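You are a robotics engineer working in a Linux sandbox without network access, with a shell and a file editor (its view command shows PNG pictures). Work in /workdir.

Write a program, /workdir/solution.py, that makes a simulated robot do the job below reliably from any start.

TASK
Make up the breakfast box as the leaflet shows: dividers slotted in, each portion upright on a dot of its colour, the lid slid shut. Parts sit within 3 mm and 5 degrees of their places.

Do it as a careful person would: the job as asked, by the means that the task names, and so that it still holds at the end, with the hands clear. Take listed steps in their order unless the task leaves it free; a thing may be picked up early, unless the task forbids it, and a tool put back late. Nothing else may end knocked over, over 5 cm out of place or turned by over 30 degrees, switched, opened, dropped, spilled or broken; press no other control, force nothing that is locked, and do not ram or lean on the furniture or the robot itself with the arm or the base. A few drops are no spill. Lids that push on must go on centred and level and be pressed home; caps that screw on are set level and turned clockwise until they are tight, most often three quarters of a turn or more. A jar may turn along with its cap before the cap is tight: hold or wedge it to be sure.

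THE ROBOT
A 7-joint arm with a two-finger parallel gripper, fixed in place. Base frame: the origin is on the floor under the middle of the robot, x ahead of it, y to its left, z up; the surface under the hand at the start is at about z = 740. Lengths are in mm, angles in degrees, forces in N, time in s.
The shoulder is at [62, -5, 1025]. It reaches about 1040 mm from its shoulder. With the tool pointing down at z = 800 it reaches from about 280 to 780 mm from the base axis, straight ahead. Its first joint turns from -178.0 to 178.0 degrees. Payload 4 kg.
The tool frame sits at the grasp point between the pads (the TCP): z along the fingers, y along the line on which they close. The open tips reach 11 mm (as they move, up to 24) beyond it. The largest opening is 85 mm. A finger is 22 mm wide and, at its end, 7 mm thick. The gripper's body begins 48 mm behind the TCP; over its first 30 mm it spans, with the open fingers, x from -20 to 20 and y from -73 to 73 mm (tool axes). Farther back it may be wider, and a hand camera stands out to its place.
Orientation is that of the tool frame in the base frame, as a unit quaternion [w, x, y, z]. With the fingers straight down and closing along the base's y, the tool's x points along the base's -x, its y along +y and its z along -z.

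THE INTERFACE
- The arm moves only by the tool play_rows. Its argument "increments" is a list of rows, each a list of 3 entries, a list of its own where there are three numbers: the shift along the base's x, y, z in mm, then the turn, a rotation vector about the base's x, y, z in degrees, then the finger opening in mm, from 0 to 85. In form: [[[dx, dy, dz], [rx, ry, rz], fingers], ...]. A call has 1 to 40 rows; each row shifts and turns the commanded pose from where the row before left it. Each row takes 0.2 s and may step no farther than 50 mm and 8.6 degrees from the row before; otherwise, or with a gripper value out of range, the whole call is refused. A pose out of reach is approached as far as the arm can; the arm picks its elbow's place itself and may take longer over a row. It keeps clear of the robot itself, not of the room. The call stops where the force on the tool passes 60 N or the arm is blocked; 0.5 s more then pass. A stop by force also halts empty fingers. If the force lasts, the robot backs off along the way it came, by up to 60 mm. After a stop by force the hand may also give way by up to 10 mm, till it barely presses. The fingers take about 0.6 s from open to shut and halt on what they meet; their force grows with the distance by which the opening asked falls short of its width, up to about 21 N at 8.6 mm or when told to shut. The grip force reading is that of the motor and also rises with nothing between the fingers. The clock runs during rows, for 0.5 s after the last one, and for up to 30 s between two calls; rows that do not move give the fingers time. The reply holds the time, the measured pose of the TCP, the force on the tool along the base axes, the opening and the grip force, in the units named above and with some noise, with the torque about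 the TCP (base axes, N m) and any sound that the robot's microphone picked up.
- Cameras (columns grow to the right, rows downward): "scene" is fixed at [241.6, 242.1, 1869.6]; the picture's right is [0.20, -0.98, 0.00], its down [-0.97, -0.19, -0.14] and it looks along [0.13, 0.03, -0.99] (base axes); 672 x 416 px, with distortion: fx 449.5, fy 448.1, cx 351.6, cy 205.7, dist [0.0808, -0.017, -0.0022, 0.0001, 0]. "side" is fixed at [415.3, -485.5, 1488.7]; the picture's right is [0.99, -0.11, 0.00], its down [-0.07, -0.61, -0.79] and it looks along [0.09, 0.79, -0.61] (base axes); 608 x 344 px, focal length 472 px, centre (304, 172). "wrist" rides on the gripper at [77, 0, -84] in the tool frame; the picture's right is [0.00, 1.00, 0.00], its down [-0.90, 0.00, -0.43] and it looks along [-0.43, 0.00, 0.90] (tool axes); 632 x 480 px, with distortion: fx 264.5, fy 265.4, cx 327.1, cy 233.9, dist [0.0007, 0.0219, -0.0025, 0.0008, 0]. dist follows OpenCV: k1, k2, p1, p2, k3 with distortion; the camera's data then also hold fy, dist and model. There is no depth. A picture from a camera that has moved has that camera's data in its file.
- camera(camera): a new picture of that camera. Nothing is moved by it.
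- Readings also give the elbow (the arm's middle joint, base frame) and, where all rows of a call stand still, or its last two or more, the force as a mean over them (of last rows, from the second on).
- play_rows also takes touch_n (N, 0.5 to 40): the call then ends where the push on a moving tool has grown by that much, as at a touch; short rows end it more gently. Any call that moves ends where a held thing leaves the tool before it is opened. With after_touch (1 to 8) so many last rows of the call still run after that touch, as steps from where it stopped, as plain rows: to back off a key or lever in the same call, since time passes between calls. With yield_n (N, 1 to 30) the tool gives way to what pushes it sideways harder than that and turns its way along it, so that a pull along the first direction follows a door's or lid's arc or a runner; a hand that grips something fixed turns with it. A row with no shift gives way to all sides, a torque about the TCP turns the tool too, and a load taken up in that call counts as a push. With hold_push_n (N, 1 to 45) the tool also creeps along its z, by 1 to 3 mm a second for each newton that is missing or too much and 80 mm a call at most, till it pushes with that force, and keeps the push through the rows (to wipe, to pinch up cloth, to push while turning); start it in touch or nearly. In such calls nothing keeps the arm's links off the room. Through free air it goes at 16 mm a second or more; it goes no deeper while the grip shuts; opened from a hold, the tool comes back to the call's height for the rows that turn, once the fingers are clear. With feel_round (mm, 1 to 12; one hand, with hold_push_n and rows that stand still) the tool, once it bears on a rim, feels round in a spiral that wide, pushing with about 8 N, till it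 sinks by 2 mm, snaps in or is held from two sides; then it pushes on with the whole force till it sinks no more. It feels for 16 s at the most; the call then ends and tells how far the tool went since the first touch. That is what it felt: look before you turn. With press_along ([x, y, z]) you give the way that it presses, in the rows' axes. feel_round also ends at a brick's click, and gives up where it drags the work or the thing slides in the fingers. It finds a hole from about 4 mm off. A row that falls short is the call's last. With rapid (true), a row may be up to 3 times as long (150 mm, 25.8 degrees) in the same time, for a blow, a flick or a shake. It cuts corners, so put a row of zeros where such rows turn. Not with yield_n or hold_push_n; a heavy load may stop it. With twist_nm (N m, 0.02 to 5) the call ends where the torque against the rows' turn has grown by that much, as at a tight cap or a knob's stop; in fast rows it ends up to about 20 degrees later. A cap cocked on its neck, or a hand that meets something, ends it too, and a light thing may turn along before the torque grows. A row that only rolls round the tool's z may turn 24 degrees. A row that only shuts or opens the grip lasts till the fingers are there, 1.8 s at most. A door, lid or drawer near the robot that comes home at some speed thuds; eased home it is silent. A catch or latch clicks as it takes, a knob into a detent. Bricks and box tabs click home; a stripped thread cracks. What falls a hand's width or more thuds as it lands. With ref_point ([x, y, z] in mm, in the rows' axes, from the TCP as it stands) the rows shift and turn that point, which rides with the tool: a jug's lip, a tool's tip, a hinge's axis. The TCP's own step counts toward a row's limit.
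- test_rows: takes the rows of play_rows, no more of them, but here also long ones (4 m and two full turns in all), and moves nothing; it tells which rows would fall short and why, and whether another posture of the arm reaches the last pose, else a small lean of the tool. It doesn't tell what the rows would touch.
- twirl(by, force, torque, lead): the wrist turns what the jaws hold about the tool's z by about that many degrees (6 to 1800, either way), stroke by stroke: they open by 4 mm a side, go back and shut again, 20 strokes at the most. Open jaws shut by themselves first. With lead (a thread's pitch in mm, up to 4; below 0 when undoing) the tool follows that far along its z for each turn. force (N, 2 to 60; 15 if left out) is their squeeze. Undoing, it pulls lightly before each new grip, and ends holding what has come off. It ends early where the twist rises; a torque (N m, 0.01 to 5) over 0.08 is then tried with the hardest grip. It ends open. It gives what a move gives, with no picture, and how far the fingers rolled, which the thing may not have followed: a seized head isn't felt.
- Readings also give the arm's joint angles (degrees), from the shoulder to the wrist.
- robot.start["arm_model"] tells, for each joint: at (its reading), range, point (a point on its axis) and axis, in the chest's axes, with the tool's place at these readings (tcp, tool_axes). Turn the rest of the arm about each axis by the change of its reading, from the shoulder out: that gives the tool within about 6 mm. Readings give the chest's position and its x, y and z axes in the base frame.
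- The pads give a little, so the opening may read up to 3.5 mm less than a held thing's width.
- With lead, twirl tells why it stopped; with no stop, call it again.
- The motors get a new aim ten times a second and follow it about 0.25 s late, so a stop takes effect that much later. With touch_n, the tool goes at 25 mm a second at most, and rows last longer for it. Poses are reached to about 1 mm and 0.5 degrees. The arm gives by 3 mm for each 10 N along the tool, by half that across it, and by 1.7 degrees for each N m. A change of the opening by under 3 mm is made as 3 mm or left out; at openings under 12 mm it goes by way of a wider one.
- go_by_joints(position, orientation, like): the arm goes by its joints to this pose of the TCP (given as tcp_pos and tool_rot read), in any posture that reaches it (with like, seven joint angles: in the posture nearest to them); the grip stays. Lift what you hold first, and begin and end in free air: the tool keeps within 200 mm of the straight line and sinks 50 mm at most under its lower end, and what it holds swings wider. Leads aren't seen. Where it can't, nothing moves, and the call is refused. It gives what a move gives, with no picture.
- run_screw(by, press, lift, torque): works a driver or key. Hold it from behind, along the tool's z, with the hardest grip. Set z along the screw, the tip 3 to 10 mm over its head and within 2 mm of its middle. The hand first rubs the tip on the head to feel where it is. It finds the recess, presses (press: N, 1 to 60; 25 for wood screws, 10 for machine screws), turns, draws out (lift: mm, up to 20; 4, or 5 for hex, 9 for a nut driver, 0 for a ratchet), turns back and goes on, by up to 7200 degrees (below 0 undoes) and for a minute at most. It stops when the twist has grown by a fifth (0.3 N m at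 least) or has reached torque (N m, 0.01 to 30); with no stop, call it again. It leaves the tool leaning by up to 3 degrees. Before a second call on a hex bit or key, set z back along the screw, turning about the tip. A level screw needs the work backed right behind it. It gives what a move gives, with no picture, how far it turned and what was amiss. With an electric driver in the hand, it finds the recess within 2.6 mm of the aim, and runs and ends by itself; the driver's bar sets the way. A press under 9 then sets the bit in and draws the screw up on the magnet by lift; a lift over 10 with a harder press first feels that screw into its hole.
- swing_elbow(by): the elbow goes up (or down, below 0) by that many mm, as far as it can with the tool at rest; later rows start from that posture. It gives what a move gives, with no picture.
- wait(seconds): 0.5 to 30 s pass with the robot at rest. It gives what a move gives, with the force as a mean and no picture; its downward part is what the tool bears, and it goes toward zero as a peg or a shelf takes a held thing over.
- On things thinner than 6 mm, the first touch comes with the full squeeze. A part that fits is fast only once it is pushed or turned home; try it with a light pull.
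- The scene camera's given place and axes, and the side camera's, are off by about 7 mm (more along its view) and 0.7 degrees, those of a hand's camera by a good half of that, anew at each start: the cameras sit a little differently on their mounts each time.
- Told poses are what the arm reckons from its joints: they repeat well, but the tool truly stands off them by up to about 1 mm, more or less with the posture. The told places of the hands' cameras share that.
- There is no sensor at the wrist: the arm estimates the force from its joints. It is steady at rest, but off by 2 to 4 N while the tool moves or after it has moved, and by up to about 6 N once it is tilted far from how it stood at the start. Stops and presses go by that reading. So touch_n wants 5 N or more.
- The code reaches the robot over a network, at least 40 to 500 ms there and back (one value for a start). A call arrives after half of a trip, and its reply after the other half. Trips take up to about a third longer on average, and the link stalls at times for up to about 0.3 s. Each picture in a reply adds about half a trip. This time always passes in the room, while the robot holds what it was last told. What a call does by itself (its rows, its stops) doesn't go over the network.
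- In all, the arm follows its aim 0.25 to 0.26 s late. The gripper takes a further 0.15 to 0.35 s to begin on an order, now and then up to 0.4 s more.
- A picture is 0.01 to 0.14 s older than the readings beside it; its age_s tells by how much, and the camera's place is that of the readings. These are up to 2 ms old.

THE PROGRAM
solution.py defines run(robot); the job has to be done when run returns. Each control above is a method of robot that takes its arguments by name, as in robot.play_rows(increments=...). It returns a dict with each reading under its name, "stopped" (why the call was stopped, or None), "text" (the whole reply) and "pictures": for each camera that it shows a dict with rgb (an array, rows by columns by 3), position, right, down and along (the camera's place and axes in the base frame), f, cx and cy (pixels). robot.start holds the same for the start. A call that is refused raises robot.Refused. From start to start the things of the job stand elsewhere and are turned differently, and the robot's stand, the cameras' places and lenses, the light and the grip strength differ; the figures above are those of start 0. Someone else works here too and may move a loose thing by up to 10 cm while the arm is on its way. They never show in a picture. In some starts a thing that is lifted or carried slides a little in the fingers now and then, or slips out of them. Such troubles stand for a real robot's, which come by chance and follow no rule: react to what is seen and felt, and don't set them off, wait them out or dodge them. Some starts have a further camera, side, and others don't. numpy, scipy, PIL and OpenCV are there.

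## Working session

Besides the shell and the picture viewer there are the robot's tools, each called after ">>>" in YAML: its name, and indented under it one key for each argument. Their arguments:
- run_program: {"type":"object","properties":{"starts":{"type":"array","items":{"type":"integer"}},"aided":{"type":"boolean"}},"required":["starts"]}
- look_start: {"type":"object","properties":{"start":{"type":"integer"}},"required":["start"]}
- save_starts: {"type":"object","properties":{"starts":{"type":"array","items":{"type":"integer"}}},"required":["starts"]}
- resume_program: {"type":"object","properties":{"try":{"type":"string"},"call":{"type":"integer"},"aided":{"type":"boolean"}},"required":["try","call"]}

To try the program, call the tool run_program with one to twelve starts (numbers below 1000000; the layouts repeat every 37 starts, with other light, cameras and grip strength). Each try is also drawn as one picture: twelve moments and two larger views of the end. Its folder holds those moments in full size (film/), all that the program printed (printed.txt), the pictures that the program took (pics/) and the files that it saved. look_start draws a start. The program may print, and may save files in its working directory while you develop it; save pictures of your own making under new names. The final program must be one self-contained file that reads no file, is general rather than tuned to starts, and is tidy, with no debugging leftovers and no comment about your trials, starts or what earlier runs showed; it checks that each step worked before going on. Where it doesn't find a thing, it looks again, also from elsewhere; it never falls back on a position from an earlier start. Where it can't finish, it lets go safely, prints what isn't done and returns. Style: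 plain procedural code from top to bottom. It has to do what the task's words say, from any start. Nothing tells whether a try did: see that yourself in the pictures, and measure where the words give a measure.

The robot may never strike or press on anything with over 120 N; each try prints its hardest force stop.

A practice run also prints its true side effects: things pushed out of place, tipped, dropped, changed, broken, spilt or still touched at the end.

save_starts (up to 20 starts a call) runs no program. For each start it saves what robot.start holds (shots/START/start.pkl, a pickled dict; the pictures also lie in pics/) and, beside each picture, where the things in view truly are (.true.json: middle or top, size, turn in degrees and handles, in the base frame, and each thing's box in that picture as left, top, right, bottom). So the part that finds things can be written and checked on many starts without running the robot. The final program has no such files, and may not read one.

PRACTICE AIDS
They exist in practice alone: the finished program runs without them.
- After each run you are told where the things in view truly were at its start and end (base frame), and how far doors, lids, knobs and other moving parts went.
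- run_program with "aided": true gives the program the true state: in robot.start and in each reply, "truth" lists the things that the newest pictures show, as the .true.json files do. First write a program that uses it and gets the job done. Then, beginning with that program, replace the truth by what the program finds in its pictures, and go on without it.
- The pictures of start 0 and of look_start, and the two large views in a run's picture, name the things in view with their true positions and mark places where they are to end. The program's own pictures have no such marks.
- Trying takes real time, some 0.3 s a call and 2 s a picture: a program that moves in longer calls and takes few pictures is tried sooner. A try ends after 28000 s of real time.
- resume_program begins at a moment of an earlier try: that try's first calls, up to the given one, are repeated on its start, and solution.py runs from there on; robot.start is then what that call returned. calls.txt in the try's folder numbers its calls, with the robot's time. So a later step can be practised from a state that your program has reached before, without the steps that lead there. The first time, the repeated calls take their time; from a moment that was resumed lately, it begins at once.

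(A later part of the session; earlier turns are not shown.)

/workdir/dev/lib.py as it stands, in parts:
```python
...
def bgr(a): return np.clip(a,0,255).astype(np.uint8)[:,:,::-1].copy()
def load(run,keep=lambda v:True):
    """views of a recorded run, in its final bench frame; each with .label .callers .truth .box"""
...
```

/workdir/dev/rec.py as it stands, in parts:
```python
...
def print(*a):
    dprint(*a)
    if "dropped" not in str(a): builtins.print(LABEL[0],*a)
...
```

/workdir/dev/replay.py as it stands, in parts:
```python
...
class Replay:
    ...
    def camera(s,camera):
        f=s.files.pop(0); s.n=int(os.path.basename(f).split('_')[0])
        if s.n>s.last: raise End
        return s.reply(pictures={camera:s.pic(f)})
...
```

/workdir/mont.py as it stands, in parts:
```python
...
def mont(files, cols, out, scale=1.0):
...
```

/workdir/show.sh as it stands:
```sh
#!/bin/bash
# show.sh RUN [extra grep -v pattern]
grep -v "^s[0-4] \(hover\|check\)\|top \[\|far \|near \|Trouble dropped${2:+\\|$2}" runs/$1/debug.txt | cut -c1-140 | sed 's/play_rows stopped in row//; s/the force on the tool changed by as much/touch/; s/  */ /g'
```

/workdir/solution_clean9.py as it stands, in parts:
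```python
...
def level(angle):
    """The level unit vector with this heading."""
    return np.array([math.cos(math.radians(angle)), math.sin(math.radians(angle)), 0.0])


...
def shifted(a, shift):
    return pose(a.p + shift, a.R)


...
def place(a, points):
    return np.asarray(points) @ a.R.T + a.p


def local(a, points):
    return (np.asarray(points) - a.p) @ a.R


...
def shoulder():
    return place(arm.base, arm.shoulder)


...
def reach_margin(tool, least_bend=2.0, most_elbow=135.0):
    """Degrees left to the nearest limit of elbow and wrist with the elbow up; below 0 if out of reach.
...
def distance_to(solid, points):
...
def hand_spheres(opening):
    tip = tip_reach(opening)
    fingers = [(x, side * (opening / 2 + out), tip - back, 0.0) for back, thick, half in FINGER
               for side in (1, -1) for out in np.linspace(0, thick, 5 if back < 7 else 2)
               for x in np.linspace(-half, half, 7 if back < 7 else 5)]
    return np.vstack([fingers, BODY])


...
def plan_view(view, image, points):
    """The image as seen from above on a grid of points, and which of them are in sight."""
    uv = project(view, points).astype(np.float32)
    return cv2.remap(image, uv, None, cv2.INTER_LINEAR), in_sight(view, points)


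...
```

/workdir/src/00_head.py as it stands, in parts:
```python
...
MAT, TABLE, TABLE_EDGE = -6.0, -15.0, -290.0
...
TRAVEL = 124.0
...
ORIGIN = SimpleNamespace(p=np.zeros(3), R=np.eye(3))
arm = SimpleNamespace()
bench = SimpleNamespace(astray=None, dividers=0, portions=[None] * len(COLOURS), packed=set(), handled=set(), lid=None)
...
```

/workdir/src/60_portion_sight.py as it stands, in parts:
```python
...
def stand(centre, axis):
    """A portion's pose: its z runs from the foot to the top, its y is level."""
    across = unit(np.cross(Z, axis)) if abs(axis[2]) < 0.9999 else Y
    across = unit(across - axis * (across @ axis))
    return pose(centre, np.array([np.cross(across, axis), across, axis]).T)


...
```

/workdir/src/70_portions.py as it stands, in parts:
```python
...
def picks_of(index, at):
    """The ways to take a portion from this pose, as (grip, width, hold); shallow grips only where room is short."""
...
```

>>> run_program:
  starts: [1050,1051,1052,1053,1054,1055,1056,1057,1058,1059,1060,1061]

```text
start 1050: the program ran to its end; ended at 2071 s after 1000 calls; force stops 0; side effects: none; picture: runs/067_start1050/film.png
truly, at the start (base frame, mm): long divider middle [300.0, 385.0, 770.0], turned -45.0 degrees; short divider middle [69.0, 653.0, 770.0], turned 45.0 degrees; short divider middle [98.0, 623.0, 770.0], turned 45.0 degrees; short divider middle [128.0, 593.0, 770.0], turned 45.0 degrees; short divider middle [158.0, 564.0, 770.0], turned 45.0 degrees; strawberry jam jar middle [716.0, 97.0, 759.0], turned -139.0 degrees; marmalade jar middle [615.0, -7.0, 759.0], turned 45.0 degrees; plum jam jar middle [571.0, 223.0, 772.0], turned 51.0 degrees; nut spread jar middle [457.0, 110.0, 772.0], turned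 105.0 degrees; biscuit roll middle [639.0, 90.0, 772.0], turned -69.0 degrees; green tea tin middle [708.0, 218.0, 771.0], turned 27.0 degrees; ground coffee tin middle [644.0, 286.0, 771.0], turned 113.0 degrees; creamer tub middle [522.0, 75.0, 769.0], turned 0.0 degrees; creamer tub middle [497.0, 233.0, 769.0], turned 122.0 degrees; sugar drum middle [511.0, 158.0, 769.0], turned -102.0 degrees; sliding lid middle [233.0, 318.0, 760.0], turned -45.0 degrees
truly, at the end (base frame, mm): long divider middle [368.0, 454.0, 772.0], turned -45.0 degrees; short divider middle [437.0, 386.0, 772.0], turned 45.0 degrees; short divider middle [391.0, 431.0, 772.0], turned 45.0 degrees; short divider middle [346.0, 477.0, 772.0], turned 45.0 degrees; short divider middle [301.0, 523.0, 772.0], turned 45.0 degrees; strawberry jam jar middle [302.0, 567.0, 778.0], turned -49.0 degrees; marmalade jar middle [346.0, 523.0, 778.0], turned -99.0 degrees; plum jam jar middle [392.0, 477.0, 778.0], turned -172.0 degrees; nut spread jar middle [437.0, 432.0, 778.0], turned -166.0 degrees; biscuit roll middle [482.0, 386.0, 778.0], turned 147.0 degrees; green tea tin middle [257.0, 523.0, 777.0], turned 72.0 degrees; ground coffee tin middle [302.0, 478.0, 777.0], turned 158.0 degrees; creamer tub middle [346.0, 432.0, 775.0], turned 135.0 degrees; creamer tub middle [391.0, 387.0, 775.0], turned -102.0 degrees; sugar drum middle [436.0, 340.0, 775.0], turned -148.0 degrees; sliding lid middle [371.0, 451.0, 818.0], turned -45.0 degrees
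s3 Trouble: the divider slipped out of the fingers
p1 Trouble: the orange portion was missed
p4 Trouble: the yellow portion slipped out of the fingers
shut The breakfast box is made up.

start 1051: the program ran to its end; ended at 1958 s after 1095 calls; force stops 0; side effects: none; picture: runs/067_start1051/film.png
truly, at the start (base frame, mm): long divider middle [406.0, 420.0, 770.0], turned -45.0 degrees; short divider middle [175.0, 688.0, 770.0], turned 45.0 degrees; short divider middle [204.0, 658.0, 770.0], turned 45.0 degrees; short divider middle [234.0, 629.0, 770.0], turned 45.0 degrees; short divider middle [264.0, 599.0, 770.0], turned 45.0 degrees; strawberry jam jar middle [725.0, 195.0, 772.0], turned -27.0 degrees; marmalade jar middle [712.0, 21.0, 759.0], turned -129.0 degrees; plum jam jar middle [662.0, 126.0, 772.0], turned 50.0 degrees; nut spread jar middle [537.0, 124.0, 772.0], turned -109.0 degrees; biscuit roll middle [682.0, 349.0, 772.0], turned 8.0 degrees; green tea tin middle [575.0, 57.0, 771.0], turned -145.0 degrees; ground coffee tin middle [742.0, 81.0, 762.0], turned -69.0 degrees; creamer tub middle [734.0, 305.0, 769.0], turned -126.0 degrees; creamer tub middle [764.0, 151.0, 769.0], turned -52.0 degrees; sugar drum middle [860.0, 176.0, 758.0], turned 50.0 degrees; sliding lid middle [339.0, 354.0, 760.0], turned -45.0 degrees
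truly, at the end (base frame, mm): long divider middle [476.0, 490.0, 772.0], turned -45.0 degrees; short divider middle [543.0, 422.0, 772.0], turned 45.0 degrees; short divider middle [498.0, 467.0, 772.0], turned 45.0 degrees; short divider middle [453.0, 513.0, 772.0], turned 45.0 degrees; short divider middle [408.0, 558.0, 772.0], turned 45.0 degrees; strawberry jam jar middle [408.0, 604.0, 778.0], turned 49.0 degrees; marmalade jar middle [453.0, 558.0, 778.0], turned -79.0 degrees; plum jam jar middle [497.0, 512.0, 778.0], turned -175.0 degrees; nut spread jar middle [543.0, 467.0, 778.0], turned -63.0 degrees; biscuit roll middle [589.0, 421.0, 778.0], turned -22.0 degrees; green tea tin middle [363.0, 558.0, 777.0], turned -100.0 degrees; ground coffee tin middle [407.0, 512.0, 777.0], turned 95.0 degrees; creamer tub middle [452.0, 466.0, 775.0], turned 24.0 degrees; creamer tub middle [498.0, 422.0, 775.0], turned 78.0 degrees; sugar drum middle [543.0, 376.0, 775.0], turned -49.0 degrees; sliding lid middle [479.0, 487.0, 818.0], turned -45.0 degrees
s1 Trouble: the divider slipped out of the fingers
p0 Trouble: the red portion was missed
p8 Trouble: the white portion slipped out of the fingers
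shut The breakfast box is made up.

start 1052: the program ran to its end; ended at 1391 s after 748 calls; force stops 0; side effects: none; picture: runs/067_start1052/film.png
truly, at the start (base frame, mm): long divider middle [371.0, 385.0, 770.0], turned -45.0 degrees; short divider middle [139.0, 653.0, 770.0], turned 45.0 degrees; short divider middle [169.0, 623.0, 770.0], turned 45.0 degrees; short divider middle [199.0, 593.0, 770.0], turned 45.0 degrees; short divider middle [229.0, 564.0, 770.0], turned 45.0 degrees; strawberry jam jar middle [771.0, 84.0, 759.0], turned -130.0 degrees; marmalade jar middle [564.0, 13.0, 772.0], turned -130.0 degrees; plum jam jar middle [834.0, 141.0, 763.0], turned -6.0 degrees; nut spread jar middle [477.0, 149.0, 772.0], turned 145.0 degrees; biscuit roll middle [645.0, 233.0, 772.0], turned -92.0 degrees; green tea tin middle [602.0, 150.0, 771.0], turned -174.0 degrees; ground coffee tin middle [535.0, 199.0, 771.0], turned 141.0 degrees; creamer tub middle [711.0, 249.0, 769.0], turned 48.0 degrees; creamer tub middle [638.0, 73.0, 769.0], turned -126.0 degrees; sugar drum middle [483.0, 74.0, 769.0], turned 57.0 degrees; sliding lid middle [304.0, 318.0, 760.0], turned -45.0 degrees
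truly, at the end (base frame, mm): long divider middle [440.0, 454.0, 772.0], turned -45.0 degrees; short divider middle [508.0, 387.0, 772.0], turned -135.0 degrees; short divider middle [463.0, 431.0, 772.0], turned 45.0 degrees; short divider middle [417.0, 477.0, 772.0], turned 45.0 degrees; short divider middle [372.0, 522.0, 772.0], turned 45.0 degrees; strawberry jam jar middle [373.0, 567.0, 778.0], turned -79.0 degrees; marmalade jar middle [418.0, 522.0, 778.0], turned 95.0 degrees; plum jam jar middle [463.0, 477.0, 778.0], turned 74.0 degrees; nut spread jar middle [508.0, 431.0, 778.0], turned -80.0 degrees; biscuit roll middle [553.0, 386.0, 778.0], turned 38.0 degrees; green tea tin middle [328.0, 522.0, 777.0], turned -129.0 degrees; ground coffee tin middle [371.0, 477.0, 777.0], turned 7.0 degrees; creamer tub middle [417.0, 432.0, 775.0], turned 168.0 degrees; creamer tub middle [462.0, 386.0, 775.0], turned 9.0 degrees; sugar drum middle [507.0, 340.0, 775.0], turned -169.0 degrees; sliding lid middle [443.0, 452.0, 818.0], turned -45.0 degrees
s4 Trouble: the divider slipped out of the fingers
shut The breakfast box is made up.

start 1053: the program ran to its end; ended at 1614 s after 992 calls; force stops 0; side effects: none; picture: runs/067_start1053/film.png
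truly, at the start (base frame, mm): long divider middle [434.0, 60.0, 770.0], turned -90.0 degrees; short divider middle [460.0, 413.0, 770.0], turned 0.0 degrees; short divider middle [460.0, 371.0, 770.0], turned 0.0 degrees; short divider middle [460.0, 329.0, 770.0], turned 0.0 degrees; short divider middle [460.0, 287.0, 770.0], turned 0.0 degrees; strawberry jam jar middle [374.0, -193.0, 772.0], turned -96.0 degrees; marmalade jar middle [379.0, -299.0, 772.0], turned -126.0 degrees; plum jam jar middle [550.0, -445.0, 759.0], turned -4.0 degrees; nut spread jar middle [312.0, -277.0, 772.0], turned -125.0 degrees; biscuit roll middle [565.0, -175.0, 772.0], turned -90.0 degrees; green tea tin middle [445.0, -455.0, 762.0], turned 179.0 degrees; ground coffee tin middle [292.0, -210.0, 771.0], turned 69.0 degrees; creamer tub middle [366.0, -433.0, 758.0], turned -173.0 degrees; creamer tub middle [476.0, -258.0, 769.0], turned -140.0 degrees; sugar drum middle [404.0, -420.0, 759.0], turned -2.0 degrees; sliding lid middle [340.0, 60.0, 760.0], turned -90.0 degrees
truly, at the end (base frame, mm): long divider middle [532.0, 60.0, 772.0], turned -91.0 degrees; short divider middle [531.0, -36.0, 772.0], turned 0.0 degrees; short divider middle [531.0, 28.0, 772.0], turned -1.0 degrees; short divider middle [532.0, 92.0, 772.0], turned -1.0 degrees; short divider middle [532.0, 156.0, 772.0], turned -1.0 degrees; strawberry jam jar middle [565.0, 188.0, 778.0], turned 114.0 degrees; marmalade jar middle [564.0, 124.0, 778.0], turned 98.0 degrees; plum jam jar middle [563.0, 60.0, 778.0], turned -27.0 degrees; nut spread jar middle [564.0, -5.0, 778.0], turned 84.0 degrees; biscuit roll middle [562.0, -68.0, 778.0], turned -135.0 degrees; green tea tin middle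 [502.0, 187.0, 777.0], turned 29.0 degrees; ground coffee tin middle [500.0, 123.0, 777.0], turned 69.0 degrees; creamer tub middle [500.0, -4.0, 775.0], turned 140.0 degrees; creamer tub middle [499.0, 61.0, 775.0], turned 84.0 degrees; sugar drum middle [498.0, -68.0, 775.0], turned 139.0 degrees; sliding lid middle [532.0, 56.0, 818.0], turned -91.0 degrees
shut Trouble: the lid did not run into its grooves
shut Trouble: the lid did not run into its grooves
shut The breakfast box is made up.

start 1054: the program ran to its end; ended at 1205 s after 702 calls; force stops 0; side effects: none; picture: runs/067_start1054/film.png
truly, at the start (base frame, mm): long divider middle [335.0, 420.0, 770.0], turned -45.0 degrees; short divider middle [104.0, 688.0, 770.0], turned 45.0 degrees; short divider middle [134.0, 658.0, 770.0], turned 45.0 degrees; short divider middle [163.0, 629.0, 770.0], turned 45.0 degrees; short divider middle [193.0, 599.0, 770.0], turned 45.0 degrees; strawberry jam jar middle [553.0, 161.0, 772.0], turned 9.0 degrees; marmalade jar middle [752.0, 130.0, 759.0], turned -136.0 degrees; plum jam jar middle [708.0, 68.0, 763.0], turned 161.0 degrees; nut spread jar middle [651.0, 179.0, 772.0], turned -91.0 degrees; biscuit roll middle [594.0, 346.0, 772.0], turned -45.0 degrees; green tea tin middle [613.0, 112.0, 771.0], turned 2.0 degrees; ground coffee tin middle [807.0, 189.0, 762.0], turned -34.0 degrees; creamer tub middle [503.0, 101.0, 769.0], turned 166.0 degrees; creamer tub middle [595.0, 240.0, 769.0], turned -51.0 degrees; sugar drum middle [524.0, 252.0, 769.0], turned -144.0 degrees; sliding lid middle [269.0, 353.0, 760.0], turned -45.0 degrees
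truly, at the end (base frame, mm): long divider middle [404.0, 489.0, 772.0], turned -45.0 degrees; short divider middle [472.0, 421.0, 772.0], turned 45.0 degrees; short divider middle [427.0, 467.0, 772.0], turned 45.0 degrees; short divider middle [381.0, 512.0, 772.0], turned 45.0 degrees; short divider middle [336.0, 558.0, 772.0], turned 45.0 degrees; strawberry jam jar middle [337.0, 602.0, 778.0], turned -126.0 degrees; marmalade jar middle [382.0, 558.0, 778.0], turned 34.0 degrees; plum jam jar middle [427.0, 512.0, 778.0], turned -109.0 degrees; nut spread jar middle [472.0, 466.0, 778.0], turned -1.0 degrees; biscuit roll middle [516.0, 421.0, 778.0], turned 90.0 degrees; green tea tin middle [292.0, 558.0, 777.0], turned 47.0 degrees; ground coffee tin middle [337.0, 512.0, 777.0], turned 131.0 degrees; creamer tub middle [381.0, 468.0, 775.0], turned -59.0 degrees; creamer tub middle [427.0, 422.0, 775.0], turned -6.0 degrees; sugar drum middle [471.0, 377.0, 775.0], turned -10.0 degrees; sliding lid middle [406.0, 486.0, 818.0], turned -45.0 degrees
shut The breakfast box is made up.

start 1055: the program ran to its end; ended at 1206 s after 727 calls; force stops 0; side effects: none; picture: runs/067_start1055/film.png
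truly, at the start (base frame, mm): long divider middle [406.0, 420.0, 770.0], turned -45.0 degrees; short divider middle [175.0, 688.0, 770.0], turned 45.0 degrees; short divider middle [204.0, 658.0, 770.0], turned 45.0 degrees; short divider middle [234.0, 629.0, 770.0], turned 45.0 degrees; short divider middle [264.0, 599.0, 770.0], turned 45.0 degrees; strawberry jam jar middle [683.0, 102.0, 772.0], turned -134.0 degrees; marmalade jar middle [830.0, 223.0, 772.0], turned 23.0 degrees; plum jam jar middle [786.0, 113.0, 759.0], turned 41.0 degrees; nut spread jar middle [499.0, 181.0, 772.0], turned -45.0 degrees; biscuit roll middle [665.0, 346.0, 772.0], turned -45.0 degrees; green tea tin middle [554.0, 133.0, 771.0], turned 120.0 degrees; ground coffee tin middle [815.0, 81.0, 762.0], turned -21.0 degrees; creamer tub middle [622.0, 266.0, 769.0], turned 170.0 degrees; creamer tub middle [612.0, 39.0, 769.0], turned 35.0 degrees; sugar drum middle [743.0, 264.0, 769.0], turned 10.0 degrees; sliding lid middle [339.0, 353.0, 760.0], turned -45.0 degrees
truly, at the end (base frame, mm): long divider middle [475.0, 490.0, 772.0], turned -45.0 degrees; short divider middle [543.0, 422.0, 772.0], turned 45.0 degrees; short divider middle [498.0, 467.0, 772.0], turned 45.0 degrees; short divider middle [453.0, 513.0, 772.0], turned 45.0 degrees; short divider middle [408.0, 558.0, 772.0], turned 45.0 degrees; strawberry jam jar middle [408.0, 603.0, 778.0], turned -180.0 degrees; marmalade jar middle [452.0, 558.0, 778.0], turned 98.0 degrees; plum jam jar middle [498.0, 513.0, 778.0], turned 117.0 degrees; nut spread jar middle [543.0, 467.0, 778.0], turned 90.0 degrees; biscuit roll middle [589.0, 422.0, 778.0], turned -120.0 degrees; green tea tin middle [363.0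, 558.0, 777.0], turned 165.0 degrees; ground coffee tin middle [408.0, 513.0, 777.0], turned -171.0 degrees; creamer tub middle [498.0, 422.0, 775.0], turned 124.0 degrees; creamer tub middle [453.0, 468.0, 775.0], turned -101.0 degrees; sugar drum middle [543.0, 376.0, 775.0], turned -95.0 degrees; sliding lid middle [478.0, 487.0, 818.0], turned -45.0 degrees
shut The breakfast box is made up.

start 1056: the program ran to its end; ended at 1274 s after 765 calls; force stops 0; side effects: none; picture: runs/067_start1056/film.png
truly, at the start (base frame, mm): long divider middle [434.0, -40.0, 770.0], turned -90.0 degrees; short divider middle [460.0, 313.0, 770.0], turned 0.0 degrees; short divider middle [460.0, 271.0, 770.0], turned 0.0 degrees; short divider middle [460.0, 229.0, 770.0], turned 0.0 degrees; short divider middle [460.0, 187.0, 770.0], turned 0.0 degrees; strawberry jam jar middle [333.0, -452.0, 772.0], turned -172.0 degrees; marmalade jar middle [350.0, -542.0, 763.0], turned 59.0 degrees; plum jam jar middle [294.0, -342.0, 772.0], turned 3.0 degrees; nut spread jar middle [490.0, -290.0, 772.0], turned 15.0 degrees; biscuit roll middle [598.0, -444.0, 772.0], turned 150.0 degrees; green tea tin middle [521.0, -404.0, 771.0], turned -179.0 degrees; ground coffee tin middle [527.0, -471.0, 771.0], turned -138.0 degrees; creamer tub middle [369.0, -380.0, 769.0], turned 23.0 degrees; creamer tub middle [554.0, -276.0, 769.0], turned 91.0 degrees; sugar drum middle [356.0, -299.0, 769.0], turned -148.0 degrees; sliding lid middle [340.0, -40.0, 760.0], turned -90.0 degrees
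truly, at the end (base frame, mm): long divider middle [532.0, -40.0, 772.0], turned -90.0 degrees; short divider middle [531.0, -135.0, 772.0], turned 0.0 degrees; short divider middle [531.0, -71.0, 772.0], turned 0.0 degrees; short divider middle [532.0, -7.0, 772.0], turned 0.0 degrees; short divider middle [532.0, 57.0, 772.0], turned 0.0 degrees; plum jam jar middle [563.0, -40.0, 778.0], turned -147.0 degrees; nut spread jar middle [564.0, -103.0, 778.0], turned 104.0 degrees; biscuit roll middle [564.0, -168.0, 778.0], turned 105.0 degrees; green tea tin middle [502.0, 88.0, 777.0], turned -134.0 degrees; ground coffee tin middle [501.0, 25.0, 777.0], turned 4.0 degrees; creamer tub middle [500.0, -103.0, 775.0], turned -23.0 degrees; creamer tub middle [500.0, -39.0, 775.0], turned -134.0 degrees; sugar drum middle [499.0, -167.0, 775.0], turned 61.0 degrees; sliding lid middle [533.0, -44.0, 818.0], turned -90.0 degrees; breakfast box middle [532.0, -40.0, 783.0], turned -90.0 degrees; divider stand middle [434.0, -40.0, 756.0], turned -90.0 degrees
p6 Trouble: the black portion slipped out of the fingers
shut Trouble: the lid slipped out of the fingers
shut The breakfast box is made up.

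start 1057: the program ran to its end; ended at 1309 s after 702 calls; force stops 0; side effects: none; picture: runs/067_start1057/film.png
truly, at the start (base frame, mm): long divider middle [300.0, 455.0, 770.0], turned -45.0 degrees; short divider middle [69.0, 723.0, 770.0], turned 45.0 degrees; short divider middle [98.0, 694.0, 770.0], turned 45.0 degrees; short divider middle [128.0, 664.0, 770.0], turned 45.0 degrees; short divider middle [158.0, 634.0, 770.0], turned 45.0 degrees; strawberry jam jar middle [608.0, 206.0, 772.0], turned 165.0 degrees; marmalade jar middle [676.0, 235.0, 772.0], turned -128.0 degrees; plum jam jar middle [470.0, 94.0, 772.0], turned 143.0 degrees; nut spread jar middle [558.0, 375.0, 772.0], turned 45.0 degrees; biscuit roll middle [653.0, 144.0, 767.0], turned 70.0 degrees; green tea tin middle [545.0, 165.0, 771.0], turned 125.0 degrees; ground coffee tin middle [448.0, 192.0, 771.0], turned -84.0 degrees; creamer tub middle [559.0, 301.0, 769.0], turned -143.0 degrees; creamer tub middle [768.0, 207.0, 760.0], turned 152.0 degrees; sugar drum middle [564.0, 24.0, 760.0], turned -57.0 degrees; sliding lid middle [233.0, 389.0, 760.0], turned -45.0 degrees
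truly, at the end (base frame, mm): long divider middle [369.0, 525.0, 772.0], turned -45.0 degrees; short divider middle [437.0, 457.0, 772.0], turned 45.0 degrees; short divider middle [392.0, 503.0, 772.0], turned 45.0 degrees; short divider middle [347.0, 548.0, 772.0], turned 45.0 degrees; short divider middle [301.0, 594.0, 772.0], turned 45.0 degrees; strawberry jam jar middle [303.0, 638.0, 778.0], turned -60.0 degrees; marmalade jar middle [347.0, 593.0, 778.0], turned 100.0 degrees; plum jam jar middle [392.0, 547.0, 778.0], turned 41.0 degrees; nut spread jar middle [437.0, 503.0, 778.0], turned 90.0 degrees; biscuit roll middle [481.0, 458.0, 778.0], turned 117.0 degrees; green tea tin middle [257.0, 593.0, 777.0], turned 169.0 degrees; ground coffee tin middle [301.0, 548.0, 777.0], turned 50.0 degrees; creamer tub middle [347.0, 503.0, 775.0], turned -8.0 degrees; creamer tub middle [392.0, 459.0, 775.0], turned 92.0 degrees; sugar drum middle [437.0, 413.0, 775.0], turned -42.0 degrees; sliding lid middle [372.0, 522.0, 818.0], turned -45.0 degrees
p2 Trouble: the purple portion was missed
shut The breakfast box is made up.

start 1058: the program ran to its end; ended at 1167 s after 645 calls; force stops 0; side effects: none; picture: runs/067_start1058/film.png
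truly, at the start (base frame, mm): long divider middle [300.0, 455.0, 770.0], turned -45.0 degrees; short divider middle [69.0, 723.0, 770.0], turned 45.0 degrees; short divider middle [98.0, 694.0, 770.0], turned 45.0 degrees; short divider middle [128.0, 664.0, 770.0], turned 45.0 degrees; short divider middle [158.0, 634.0, 770.0], turned 45.0 degrees; strawberry jam jar middle [429.0, 163.0, 772.0], turned -14.0 degrees; marmalade jar middle [682.0, 298.0, 772.0], turned -14.0 degrees; plum jam jar middle [493.0, 94.0, 772.0], turned 159.0 degrees; nut spread jar middle [659.0, 111.0, 763.0], turned 86.0 degrees; biscuit roll middle [508.0, 326.0, 772.0], turned -61.0 degrees; green tea tin middle [575.0, 213.0, 771.0], turned 163.0 degrees; ground coffee tin middle [524.0, 163.0, 771.0], turned 71.0 degrees; creamer tub middle [712.0, 174.0, 760.0], turned -10.0 degrees; creamer tub middle [496.0, 243.0, 769.0], turned 57.0 degrees; sugar drum middle [448.0, 271.0, 769.0], turned -45.0 degrees; sliding lid middle [233.0, 389.0, 760.0], turned -45.0 degrees
truly, at the end (base frame, mm): long divider middle [370.0, 525.0, 772.0], turned -45.0 degrees; short divider middle [438.0, 458.0, 772.0], turned 45.0 degrees; short divider middle [392.0, 503.0, 772.0], turned 45.0 degrees; short divider middle [347.0, 548.0, 772.0], turned 45.0 degrees; short divider middle [301.0, 593.0, 772.0], turned 45.0 degrees; strawberry jam jar middle [302.0, 638.0, 778.0], turned 166.0 degrees; marmalade jar middle [347.0, 593.0, 778.0], turned -149.0 degrees; plum jam jar middle [392.0, 548.0, 778.0], turned -111.0 degrees; biscuit roll middle [482.0, 458.0, 778.0], turned 166.0 degrees; green tea tin middle [257.0, 593.0, 777.0], turned -151.0 degrees; ground coffee tin middle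 [302.0, 547.0, 777.0], turned 117.0 degrees; creamer tub middle [347.0, 502.0, 775.0], turned -167.0 degrees; sugar drum middle [437.0, 412.0, 775.0], turned 91.0 degrees; sliding lid middle [373.0, 522.0, 818.0], turned -45.0 degrees; breakfast box middle [369.0, 525.0, 783.0], turned -45.0 degrees; divider stand middle [300.0, 455.0, 756.0], turned -45.0 degrees
shut The breakfast box is made up.

start 1059: the program ran to its end; ended at 1241 s after 666 calls; force stops 0; side effects: none; picture: runs/067_start1059/film.png
truly, at the start (base frame, mm): long divider middle [406.0, 420.0, 770.0], turned -45.0 degrees; short divider middle [175.0, 688.0, 770.0], turned 45.0 degrees; short divider middle [204.0, 658.0, 770.0], turned 45.0 degrees; short divider middle [234.0, 629.0, 770.0], turned 45.0 degrees; short divider middle [264.0, 599.0, 770.0], turned 45.0 degrees; strawberry jam jar middle [585.0, 159.0, 772.0], turned -71.0 degrees; marmalade jar middle [745.0, 230.0, 772.0], turned 45.0 degrees; plum jam jar middle [513.0, 182.0, 772.0], turned -5.0 degrees; nut spread jar middle [726.0, 69.0, 763.0], turned -159.0 degrees; biscuit roll middle [793.0, 107.0, 758.0], turned -138.0 degrees; green tea tin middle [701.0, 16.0, 759.0], turned -128.0 degrees; ground coffee tin middle [667.0, 333.0, 771.0], turned 47.0 degrees; creamer tub middle [610.0, 84.0, 769.0], turned -83.0 degrees; creamer tub middle [640.0, 262.0, 769.0], turned 144.0 degrees; sugar drum middle [668.0, 192.0, 769.0], turned -109.0 degrees; sliding lid middle [313.0, 369.0, 760.0], turned 138.0 degrees
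truly, at the end (base frame, mm): long divider middle [475.0, 490.0, 772.0], turned -45.0 degrees; short divider middle [543.0, 422.0, 772.0], turned 45.0 degrees; short divider middle [498.0, 468.0, 772.0], turned 45.0 degrees; short divider middle [453.0, 513.0, 772.0], turned 45.0 degrees; short divider middle [407.0, 558.0, 772.0], turned 45.0 degrees; strawberry jam jar middle [408.0, 603.0, 778.0], turned -101.0 degrees; marmalade jar middle [452.0, 558.0, 778.0], turned 149.0 degrees; plum jam jar middle [498.0, 512.0, 778.0], turned -140.0 degrees; nut spread jar middle [544.0, 466.0, 778.0], turned 96.0 degrees; biscuit roll middle [846.0, 23.0, 759.0], turned 11.0 degrees; green tea tin middle [701.0, 16.0, 759.0], turned -128.0 degrees; ground coffee tin middle [667.0, 333.0, 771.0], turned 47.0 degrees; creamer tub middle [610.0, 84.0, 769.0], turned -83.0 degrees; creamer tub middle [640.0, 262.0, 769.0], turned 144.0 degrees; sugar drum middle [668.0, 192.0, 769.0], turned -109.0 degrees; sliding lid middle [313.0, 369.0, 760.0], turned 138.0 degrees
p4 Trouble: the yellow portion is no longer where it was
p4 Trouble: there is no way to take the yellow portion
p4 Trouble: there is no way to take the yellow portion
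p4 Trouble: there is no way to take the yellow portion
p4 Trouble: there is no way to take the yellow portion
p4 Trouble: there is no way to take the yellow portion
p4 Trouble: there is no way to take the yellow portion
p4 Trouble: there is no way to take the yellow portion
p4 Trouble: there is no way to take the yellow portion
p4 Trouble: there is no way to take the yellow portion
p4 Trouble: there is no way to take the yellow portion
p4 Trouble: there is no way to take the yellow portion
p4 Not done: the yellow portion, the green portion, the black portion, the white portion, the white portion, the pink portion, checking the portions, the lid

start 1060: the program ran to its end; ended at 1366 s after 712 calls; force stops 0; side effects: none; picture: runs/067_start1060/film.png
truly, at the start (base frame, mm): long divider middle [335.0, 349.0, 770.0], turned -45.0 degrees; short divider middle [104.0, 617.0, 770.0], turned 45.0 degrees; short divider middle [134.0, 588.0, 770.0], turned 45.0 degrees; short divider middle [163.0, 558.0, 770.0], turned 45.0 degrees; short divider middle [193.0, 528.0, 770.0], turned 45.0 degrees; strawberry jam jar middle [689.0, 134.0, 772.0], turned -105.0 degrees; marmalade jar middle [619.0, 100.0, 772.0], turned 90.0 degrees; plum jam jar middle [608.0, 205.0, 772.0], turned 179.0 degrees; nut spread jar middle [461.0, 55.0, 772.0], turned 94.0 degrees; biscuit roll middle [631.0, 278.0, 772.0], turned 94.0 degrees; green tea tin middle [717.0, 68.0, 766.0], turned -125.0 degrees; ground coffee tin middle [576.0, -11.0, 771.0], turned -28.0 degrees; creamer tub middle [781.0, 102.0, 760.0], turned -46.0 degrees; creamer tub middle [552.0, 237.0, 769.0], turned 41.0 degrees; sugar drum middle [484.0, 165.0, 769.0], turned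 -45.0 degrees; sliding lid middle [269.0, 283.0, 760.0], turned -45.0 degrees
truly, at the end (base frame, mm): long divider middle [405.0, 417.0, 772.0], turned 135.0 degrees; short divider middle [473.0, 349.0, 772.0], turned 45.0 degrees; short divider middle [428.0, 394.0, 772.0], turned 45.0 degrees; short divider middle [383.0, 439.0, 772.0], turned 45.0 degrees; short divider middle [337.0, 485.0, 772.0], turned 45.0 degrees; strawberry jam jar middle [338.0, 529.0, 778.0], turned 33.0 degrees; marmalade jar middle [383.0, 485.0, 778.0], turned -136.0 degrees; plum jam jar middle [429.0, 439.0, 778.0], turned -46.0 degrees; nut spread jar middle [474.0, 393.0, 778.0], turned -56.0 degrees; biscuit roll middle [519.0, 350.0, 778.0], turned -131.0 degrees; green tea tin middle [294.0, 485.0, 777.0], turned 102.0 degrees; ground coffee tin middle [338.0, 440.0, 777.0], turned 16.0 degrees; creamer tub middle [427.0, 349.0, 775.0], turned -106.0 degrees; creamer tub middle [383.0, 395.0, 775.0], turned -98.0 degrees; sugar drum middle [473.0, 303.0, 775.0], turned 0.0 degrees; sliding lid middle [408.0, 414.0, 818.0], turned -45.0 degrees
s0 Trouble: the divider slipped out of the fingers
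s0 Trouble: the divider slipped out of the fingers
shut The breakfast box is made up.

start 1061: the program ran to its end; ended at 1019 s after 617 calls; force stops 0; side effects: none; picture: runs/067_start1061/film.png
truly, at the start (base frame, mm): long divider middle [335.0, 491.0, 770.0], turned -45.0 degrees; short divider middle [104.0, 759.0, 770.0], turned 45.0 degrees; short divider middle [134.0, 729.0, 770.0], turned 45.0 degrees; short divider middle [163.0, 699.0, 770.0], turned 45.0 degrees; short divider middle [193.0, 670.0, 770.0], turned 45.0 degrees; strawberry jam jar middle [692.0, 328.0, 772.0], turned 36.0 degrees; marmalade jar middle [680.0, 126.0, 763.0], turned -88.0 degrees; plum jam jar middle [727.0, 250.0, 772.0], turned 93.0 degrees; nut spread jar middle [428.0, 234.0, 772.0], turned -42.0 degrees; biscuit roll middle [610.0, 290.0, 772.0], turned -43.0 degrees; green tea tin middle [496.0, 312.0, 771.0], turned -17.0 degrees; ground coffee tin middle [583.0, 157.0, 771.0], turned 52.0 degrees; creamer tub middle [484.0, 153.0, 769.0], turned 62.0 degrees; creamer tub middle [539.0, 362.0, 769.0], turned -45.0 degrees; sugar drum middle [611.0, 211.0, 769.0], turned 41.0 degrees; sliding lid middle [269.0, 424.0, 760.0], turned -45.0 degrees
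truly, at the end (base frame, mm): long divider middle [404.0, 561.0, 772.0], turned -45.0 degrees; short divider middle [471.0, 493.0, 772.0], turned 45.0 degrees; short divider middle [426.0, 538.0, 772.0], turned 45.0 degrees; short divider middle [381.0, 584.0, 772.0], turned 45.0 degrees; short divider middle [336.0, 629.0, 772.0], turned 45.0 degrees; strawberry jam jar middle [336.0, 673.0, 778.0], turned 52.0 degrees; marmalade jar middle [381.0, 629.0, 778.0], turned 17.0 degrees; plum jam jar middle [426.0, 584.0, 778.0], turned 79.0 degrees; nut spread jar middle [472.0, 538.0, 778.0], turned 93.0 degrees; biscuit roll middle [517.0, 494.0, 778.0], turned -178.0 degrees; green tea tin middle [291.0, 629.0, 777.0], turned 29.0 degrees; ground coffee tin middle [336.0, 584.0, 777.0], turned -173.0 degrees; creamer tub middle [427.0, 494.0, 775.0], turned -162.0 degrees; creamer tub middle [381.0, 539.0, 775.0], turned -180.0 degrees; sugar drum middle [472.0, 449.0, 775.0], turned 175.0 degrees; sliding lid middle [407.0, 558.0, 818.0], turned -45.0 degrees
shut The breakfast box is made up.
```

```bash
cd /workdir; ./show.sh 067_start1059 | tail -22 | head -12; python3 - <<'EOF'
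exec(open('/workdir/dev/lib.py').read())
V=[v for v in load('067_start1059',lambda v:v.label=='p4') if v.rgb is not None]
print(shoulder(), [ (v.portions[4].p,v.portions[4].R[:,2]) for v in V[-1:]])
fs=sorted(glob.glob('runs/067_start1059/pics/000_s*.png'))
mont([bgr(V[-2].rgb),bgr(V[-1].rgb)]+fs,2,'v/a.png')
EOF
```

```text
p4 roll [-8. 0.6 -0. ]
Trouble: there is no way to take the yellow portion
p4 roll [-8. 0.6 -0. ]
Trouble: there is no way to take the yellow portion
p4 roll [-8. 0.6 -0. ]
Trouble: there is no way to take the yellow portion
p4 roll [-8. 0.6 -0. ]
Trouble: there is no way to take the yellow portion
p4 roll [-8. 0.6 -0. ]
Trouble: there is no way to take the yellow portion
p4 roll [-8. 0.6 -0. ]
Trouble: there is no way to take the yellow portion
[  52.64 -640.12  269.82] [(array([591.19, -68.04,   3.5 ]), array([-0.83,  0.56, -0.  ]))]
```

View /workdir/v/a.png

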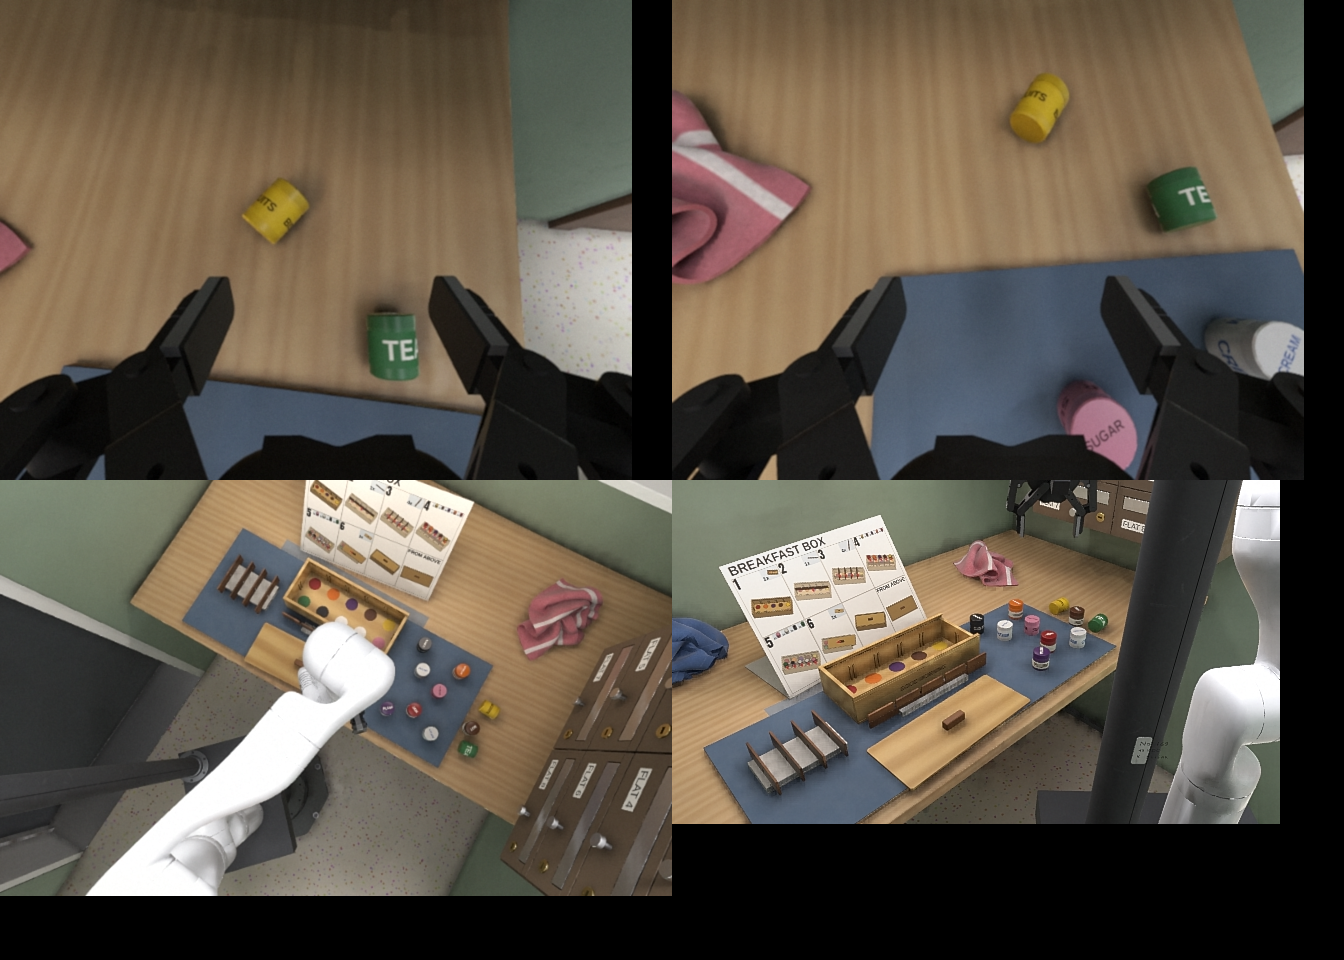

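```bash
cd /workdir && cat > dev/t106.py <<'EOF'
exec(open('/workdir/dev/lib.py').read())
# plane sweep on the cabinet's front over many fixed-camera views
VV=[]
for r in sorted(glob.glob('runs/06[267]_*')):
    VV+=[v for v in load(r[5:],lambda v:isinstance(v.n,str)) if v.rgb is not None and not v.on_hand]
ys,zs=np.meshgrid(np.arange(400,-400,-2.),np.arange(700,0,-2.))
def face(v,x):
    P=np.stack([np.full(ys.shape,x),ys,zs],-1); im,seen=plan_view(v,v.rgb,P); seen&=local(v.camera,P)[...,2]>100
    return np.where(seen[...,None],im,np.nan)
VV=[v for v in VV if np.isfinite(face(v,620.)[100:240,:,0]).mean()>0.25 and v.camera.p[0]<300]; print(len(VV))
import warnings; warnings.simplefilter('ignore')
ims=[]
for x in (570.,590.,610.,630.,650.,670.):
    im=bgr(np.nan_to_num(np.nanmedian([face(v,x) for v in VV],axis=0)))
    for z in (100,200,300): cv2.line(im,(0,(700-z)//2),(20,(700-z)//2),(0,0,255))
    cv2.putText(im,str(x),(5,20),0,0.6,(0,0,255),2); ims.append(im)
mont(ims,3,'v/a.png',1.4)
EOF
python3 dev/t106.py
```

```text
25
```

View /workdir/v/a.png

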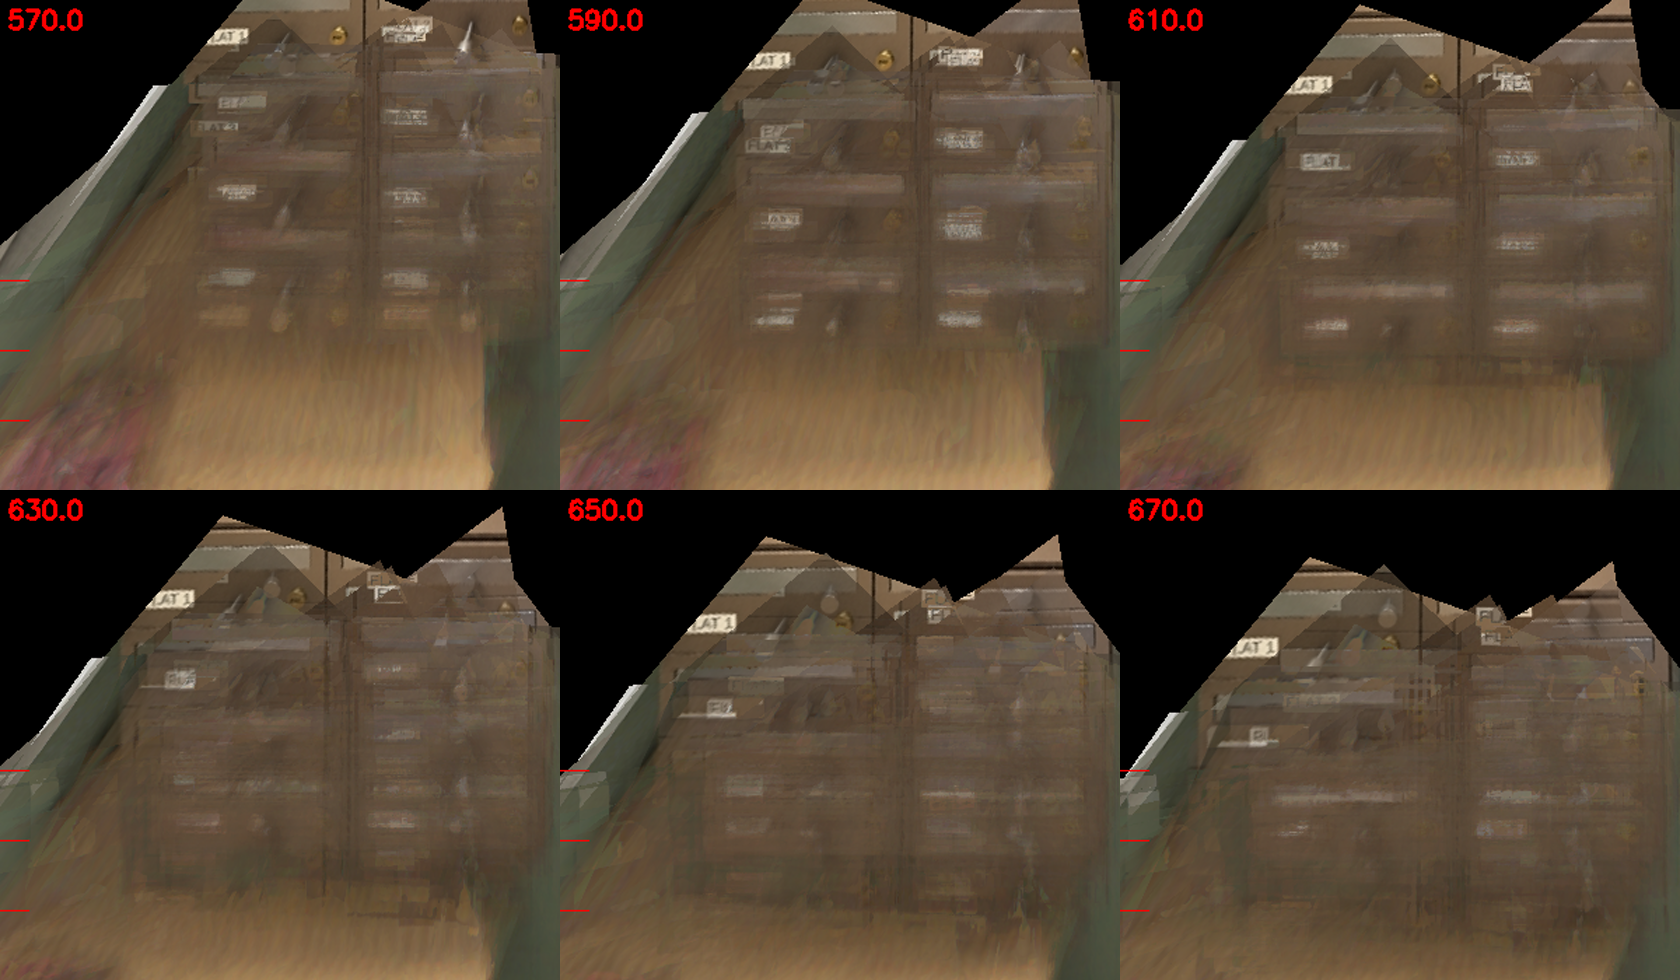

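```bash
cd /workdir && cat > dev/t107.py <<'EOF'
import sys,time
exec(open('/workdir/dev/lib.py').read())
def debug(*a): pass
mode=sys.argv[1]
if 't' in mode: on_bare_ground=lambda at: False
if 'k' in mode:
    def clearance(tool, opening, solids, ground=MAT):
        spheres = hand_spheres(opening)
        points, radii = place(tool, spheres[:, :3]), spheres[:, 3]
        x, y, z = points.T
        off=np.maximum(np.abs(np.abs(y+130)-133)-35,0)
        gaps = [z - np.where(radii > 0, MAT + 20, ground), np.hypot(np.maximum(590.0 - x, 0), np.maximum(195.0 - z, 0)),
            np.linalg.norm([np.maximum(560.0 - x, 0), np.maximum(215.0 - z, 0),off],axis=0)]
        gaps += [distance_to(solid, points) for solid in solids + [bench.leaflet]]
        return float(np.min(np.min(gaps, axis=0) - radii))
if 'a' in mode:
    def reachable(tool):
        above = shifted(tool, Z * max(0.0, TRAVEL - tool.p[2]))
        if clearance(above,85.,[])<5: above=shifted(above,-100*X)
        return min(reach_margin(tool), reach_margin(above)) > 0 and clearance(above, 85.0, []) > 5
rng=np.random.default_rng(0); res={}
for r in ('067_start1059','067_start1050','067_start1056','067_start1061','066_start1042'):
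    load(r,lambda v:False); bench.box=ORIGIN; bench.packed=set(); bench.lid=None; bench.racks=[]; arm.shunned=[]
    obstacles=lambda i:[]
    for x in (555,575,595,615):
        for k in range(6):
            y=rng.uniform(-250,60); at=stand([x,y,TABLE+22],Z) if k==0 else stand([x,y,TABLE+18.5],level(k*36+rng.uniform(0,36)))
            bench.portions=[None]*10; bench.portions[6]=at
            res.setdefault(x,[]).append(bool(picks_of(6,at)))
print(mode,{x:sum(v) for x,v in res.items()},'of 30')
EOF
export OMP_NUM_THREADS=1; (for m in - t k; do timeout 280 python3 dev/t107.py $m; done & for m in tk ta; do timeout 280 python3 dev/t107.py $m; done; wait)
```

```text
- {555: 16, 575: 12, 595: 0, 615: 0} of 30
tk {555: 28, 575: 25, 595: 18, 615: 9} of 30
t {555: 24, 575: 19, 595: 11, 615: 0} of 30
k {555: 16, 575: 18, 595: 8, 615: 3} of 30
ta {555: 29, 575: 27, 595: 22, 615: 18} of 30
```

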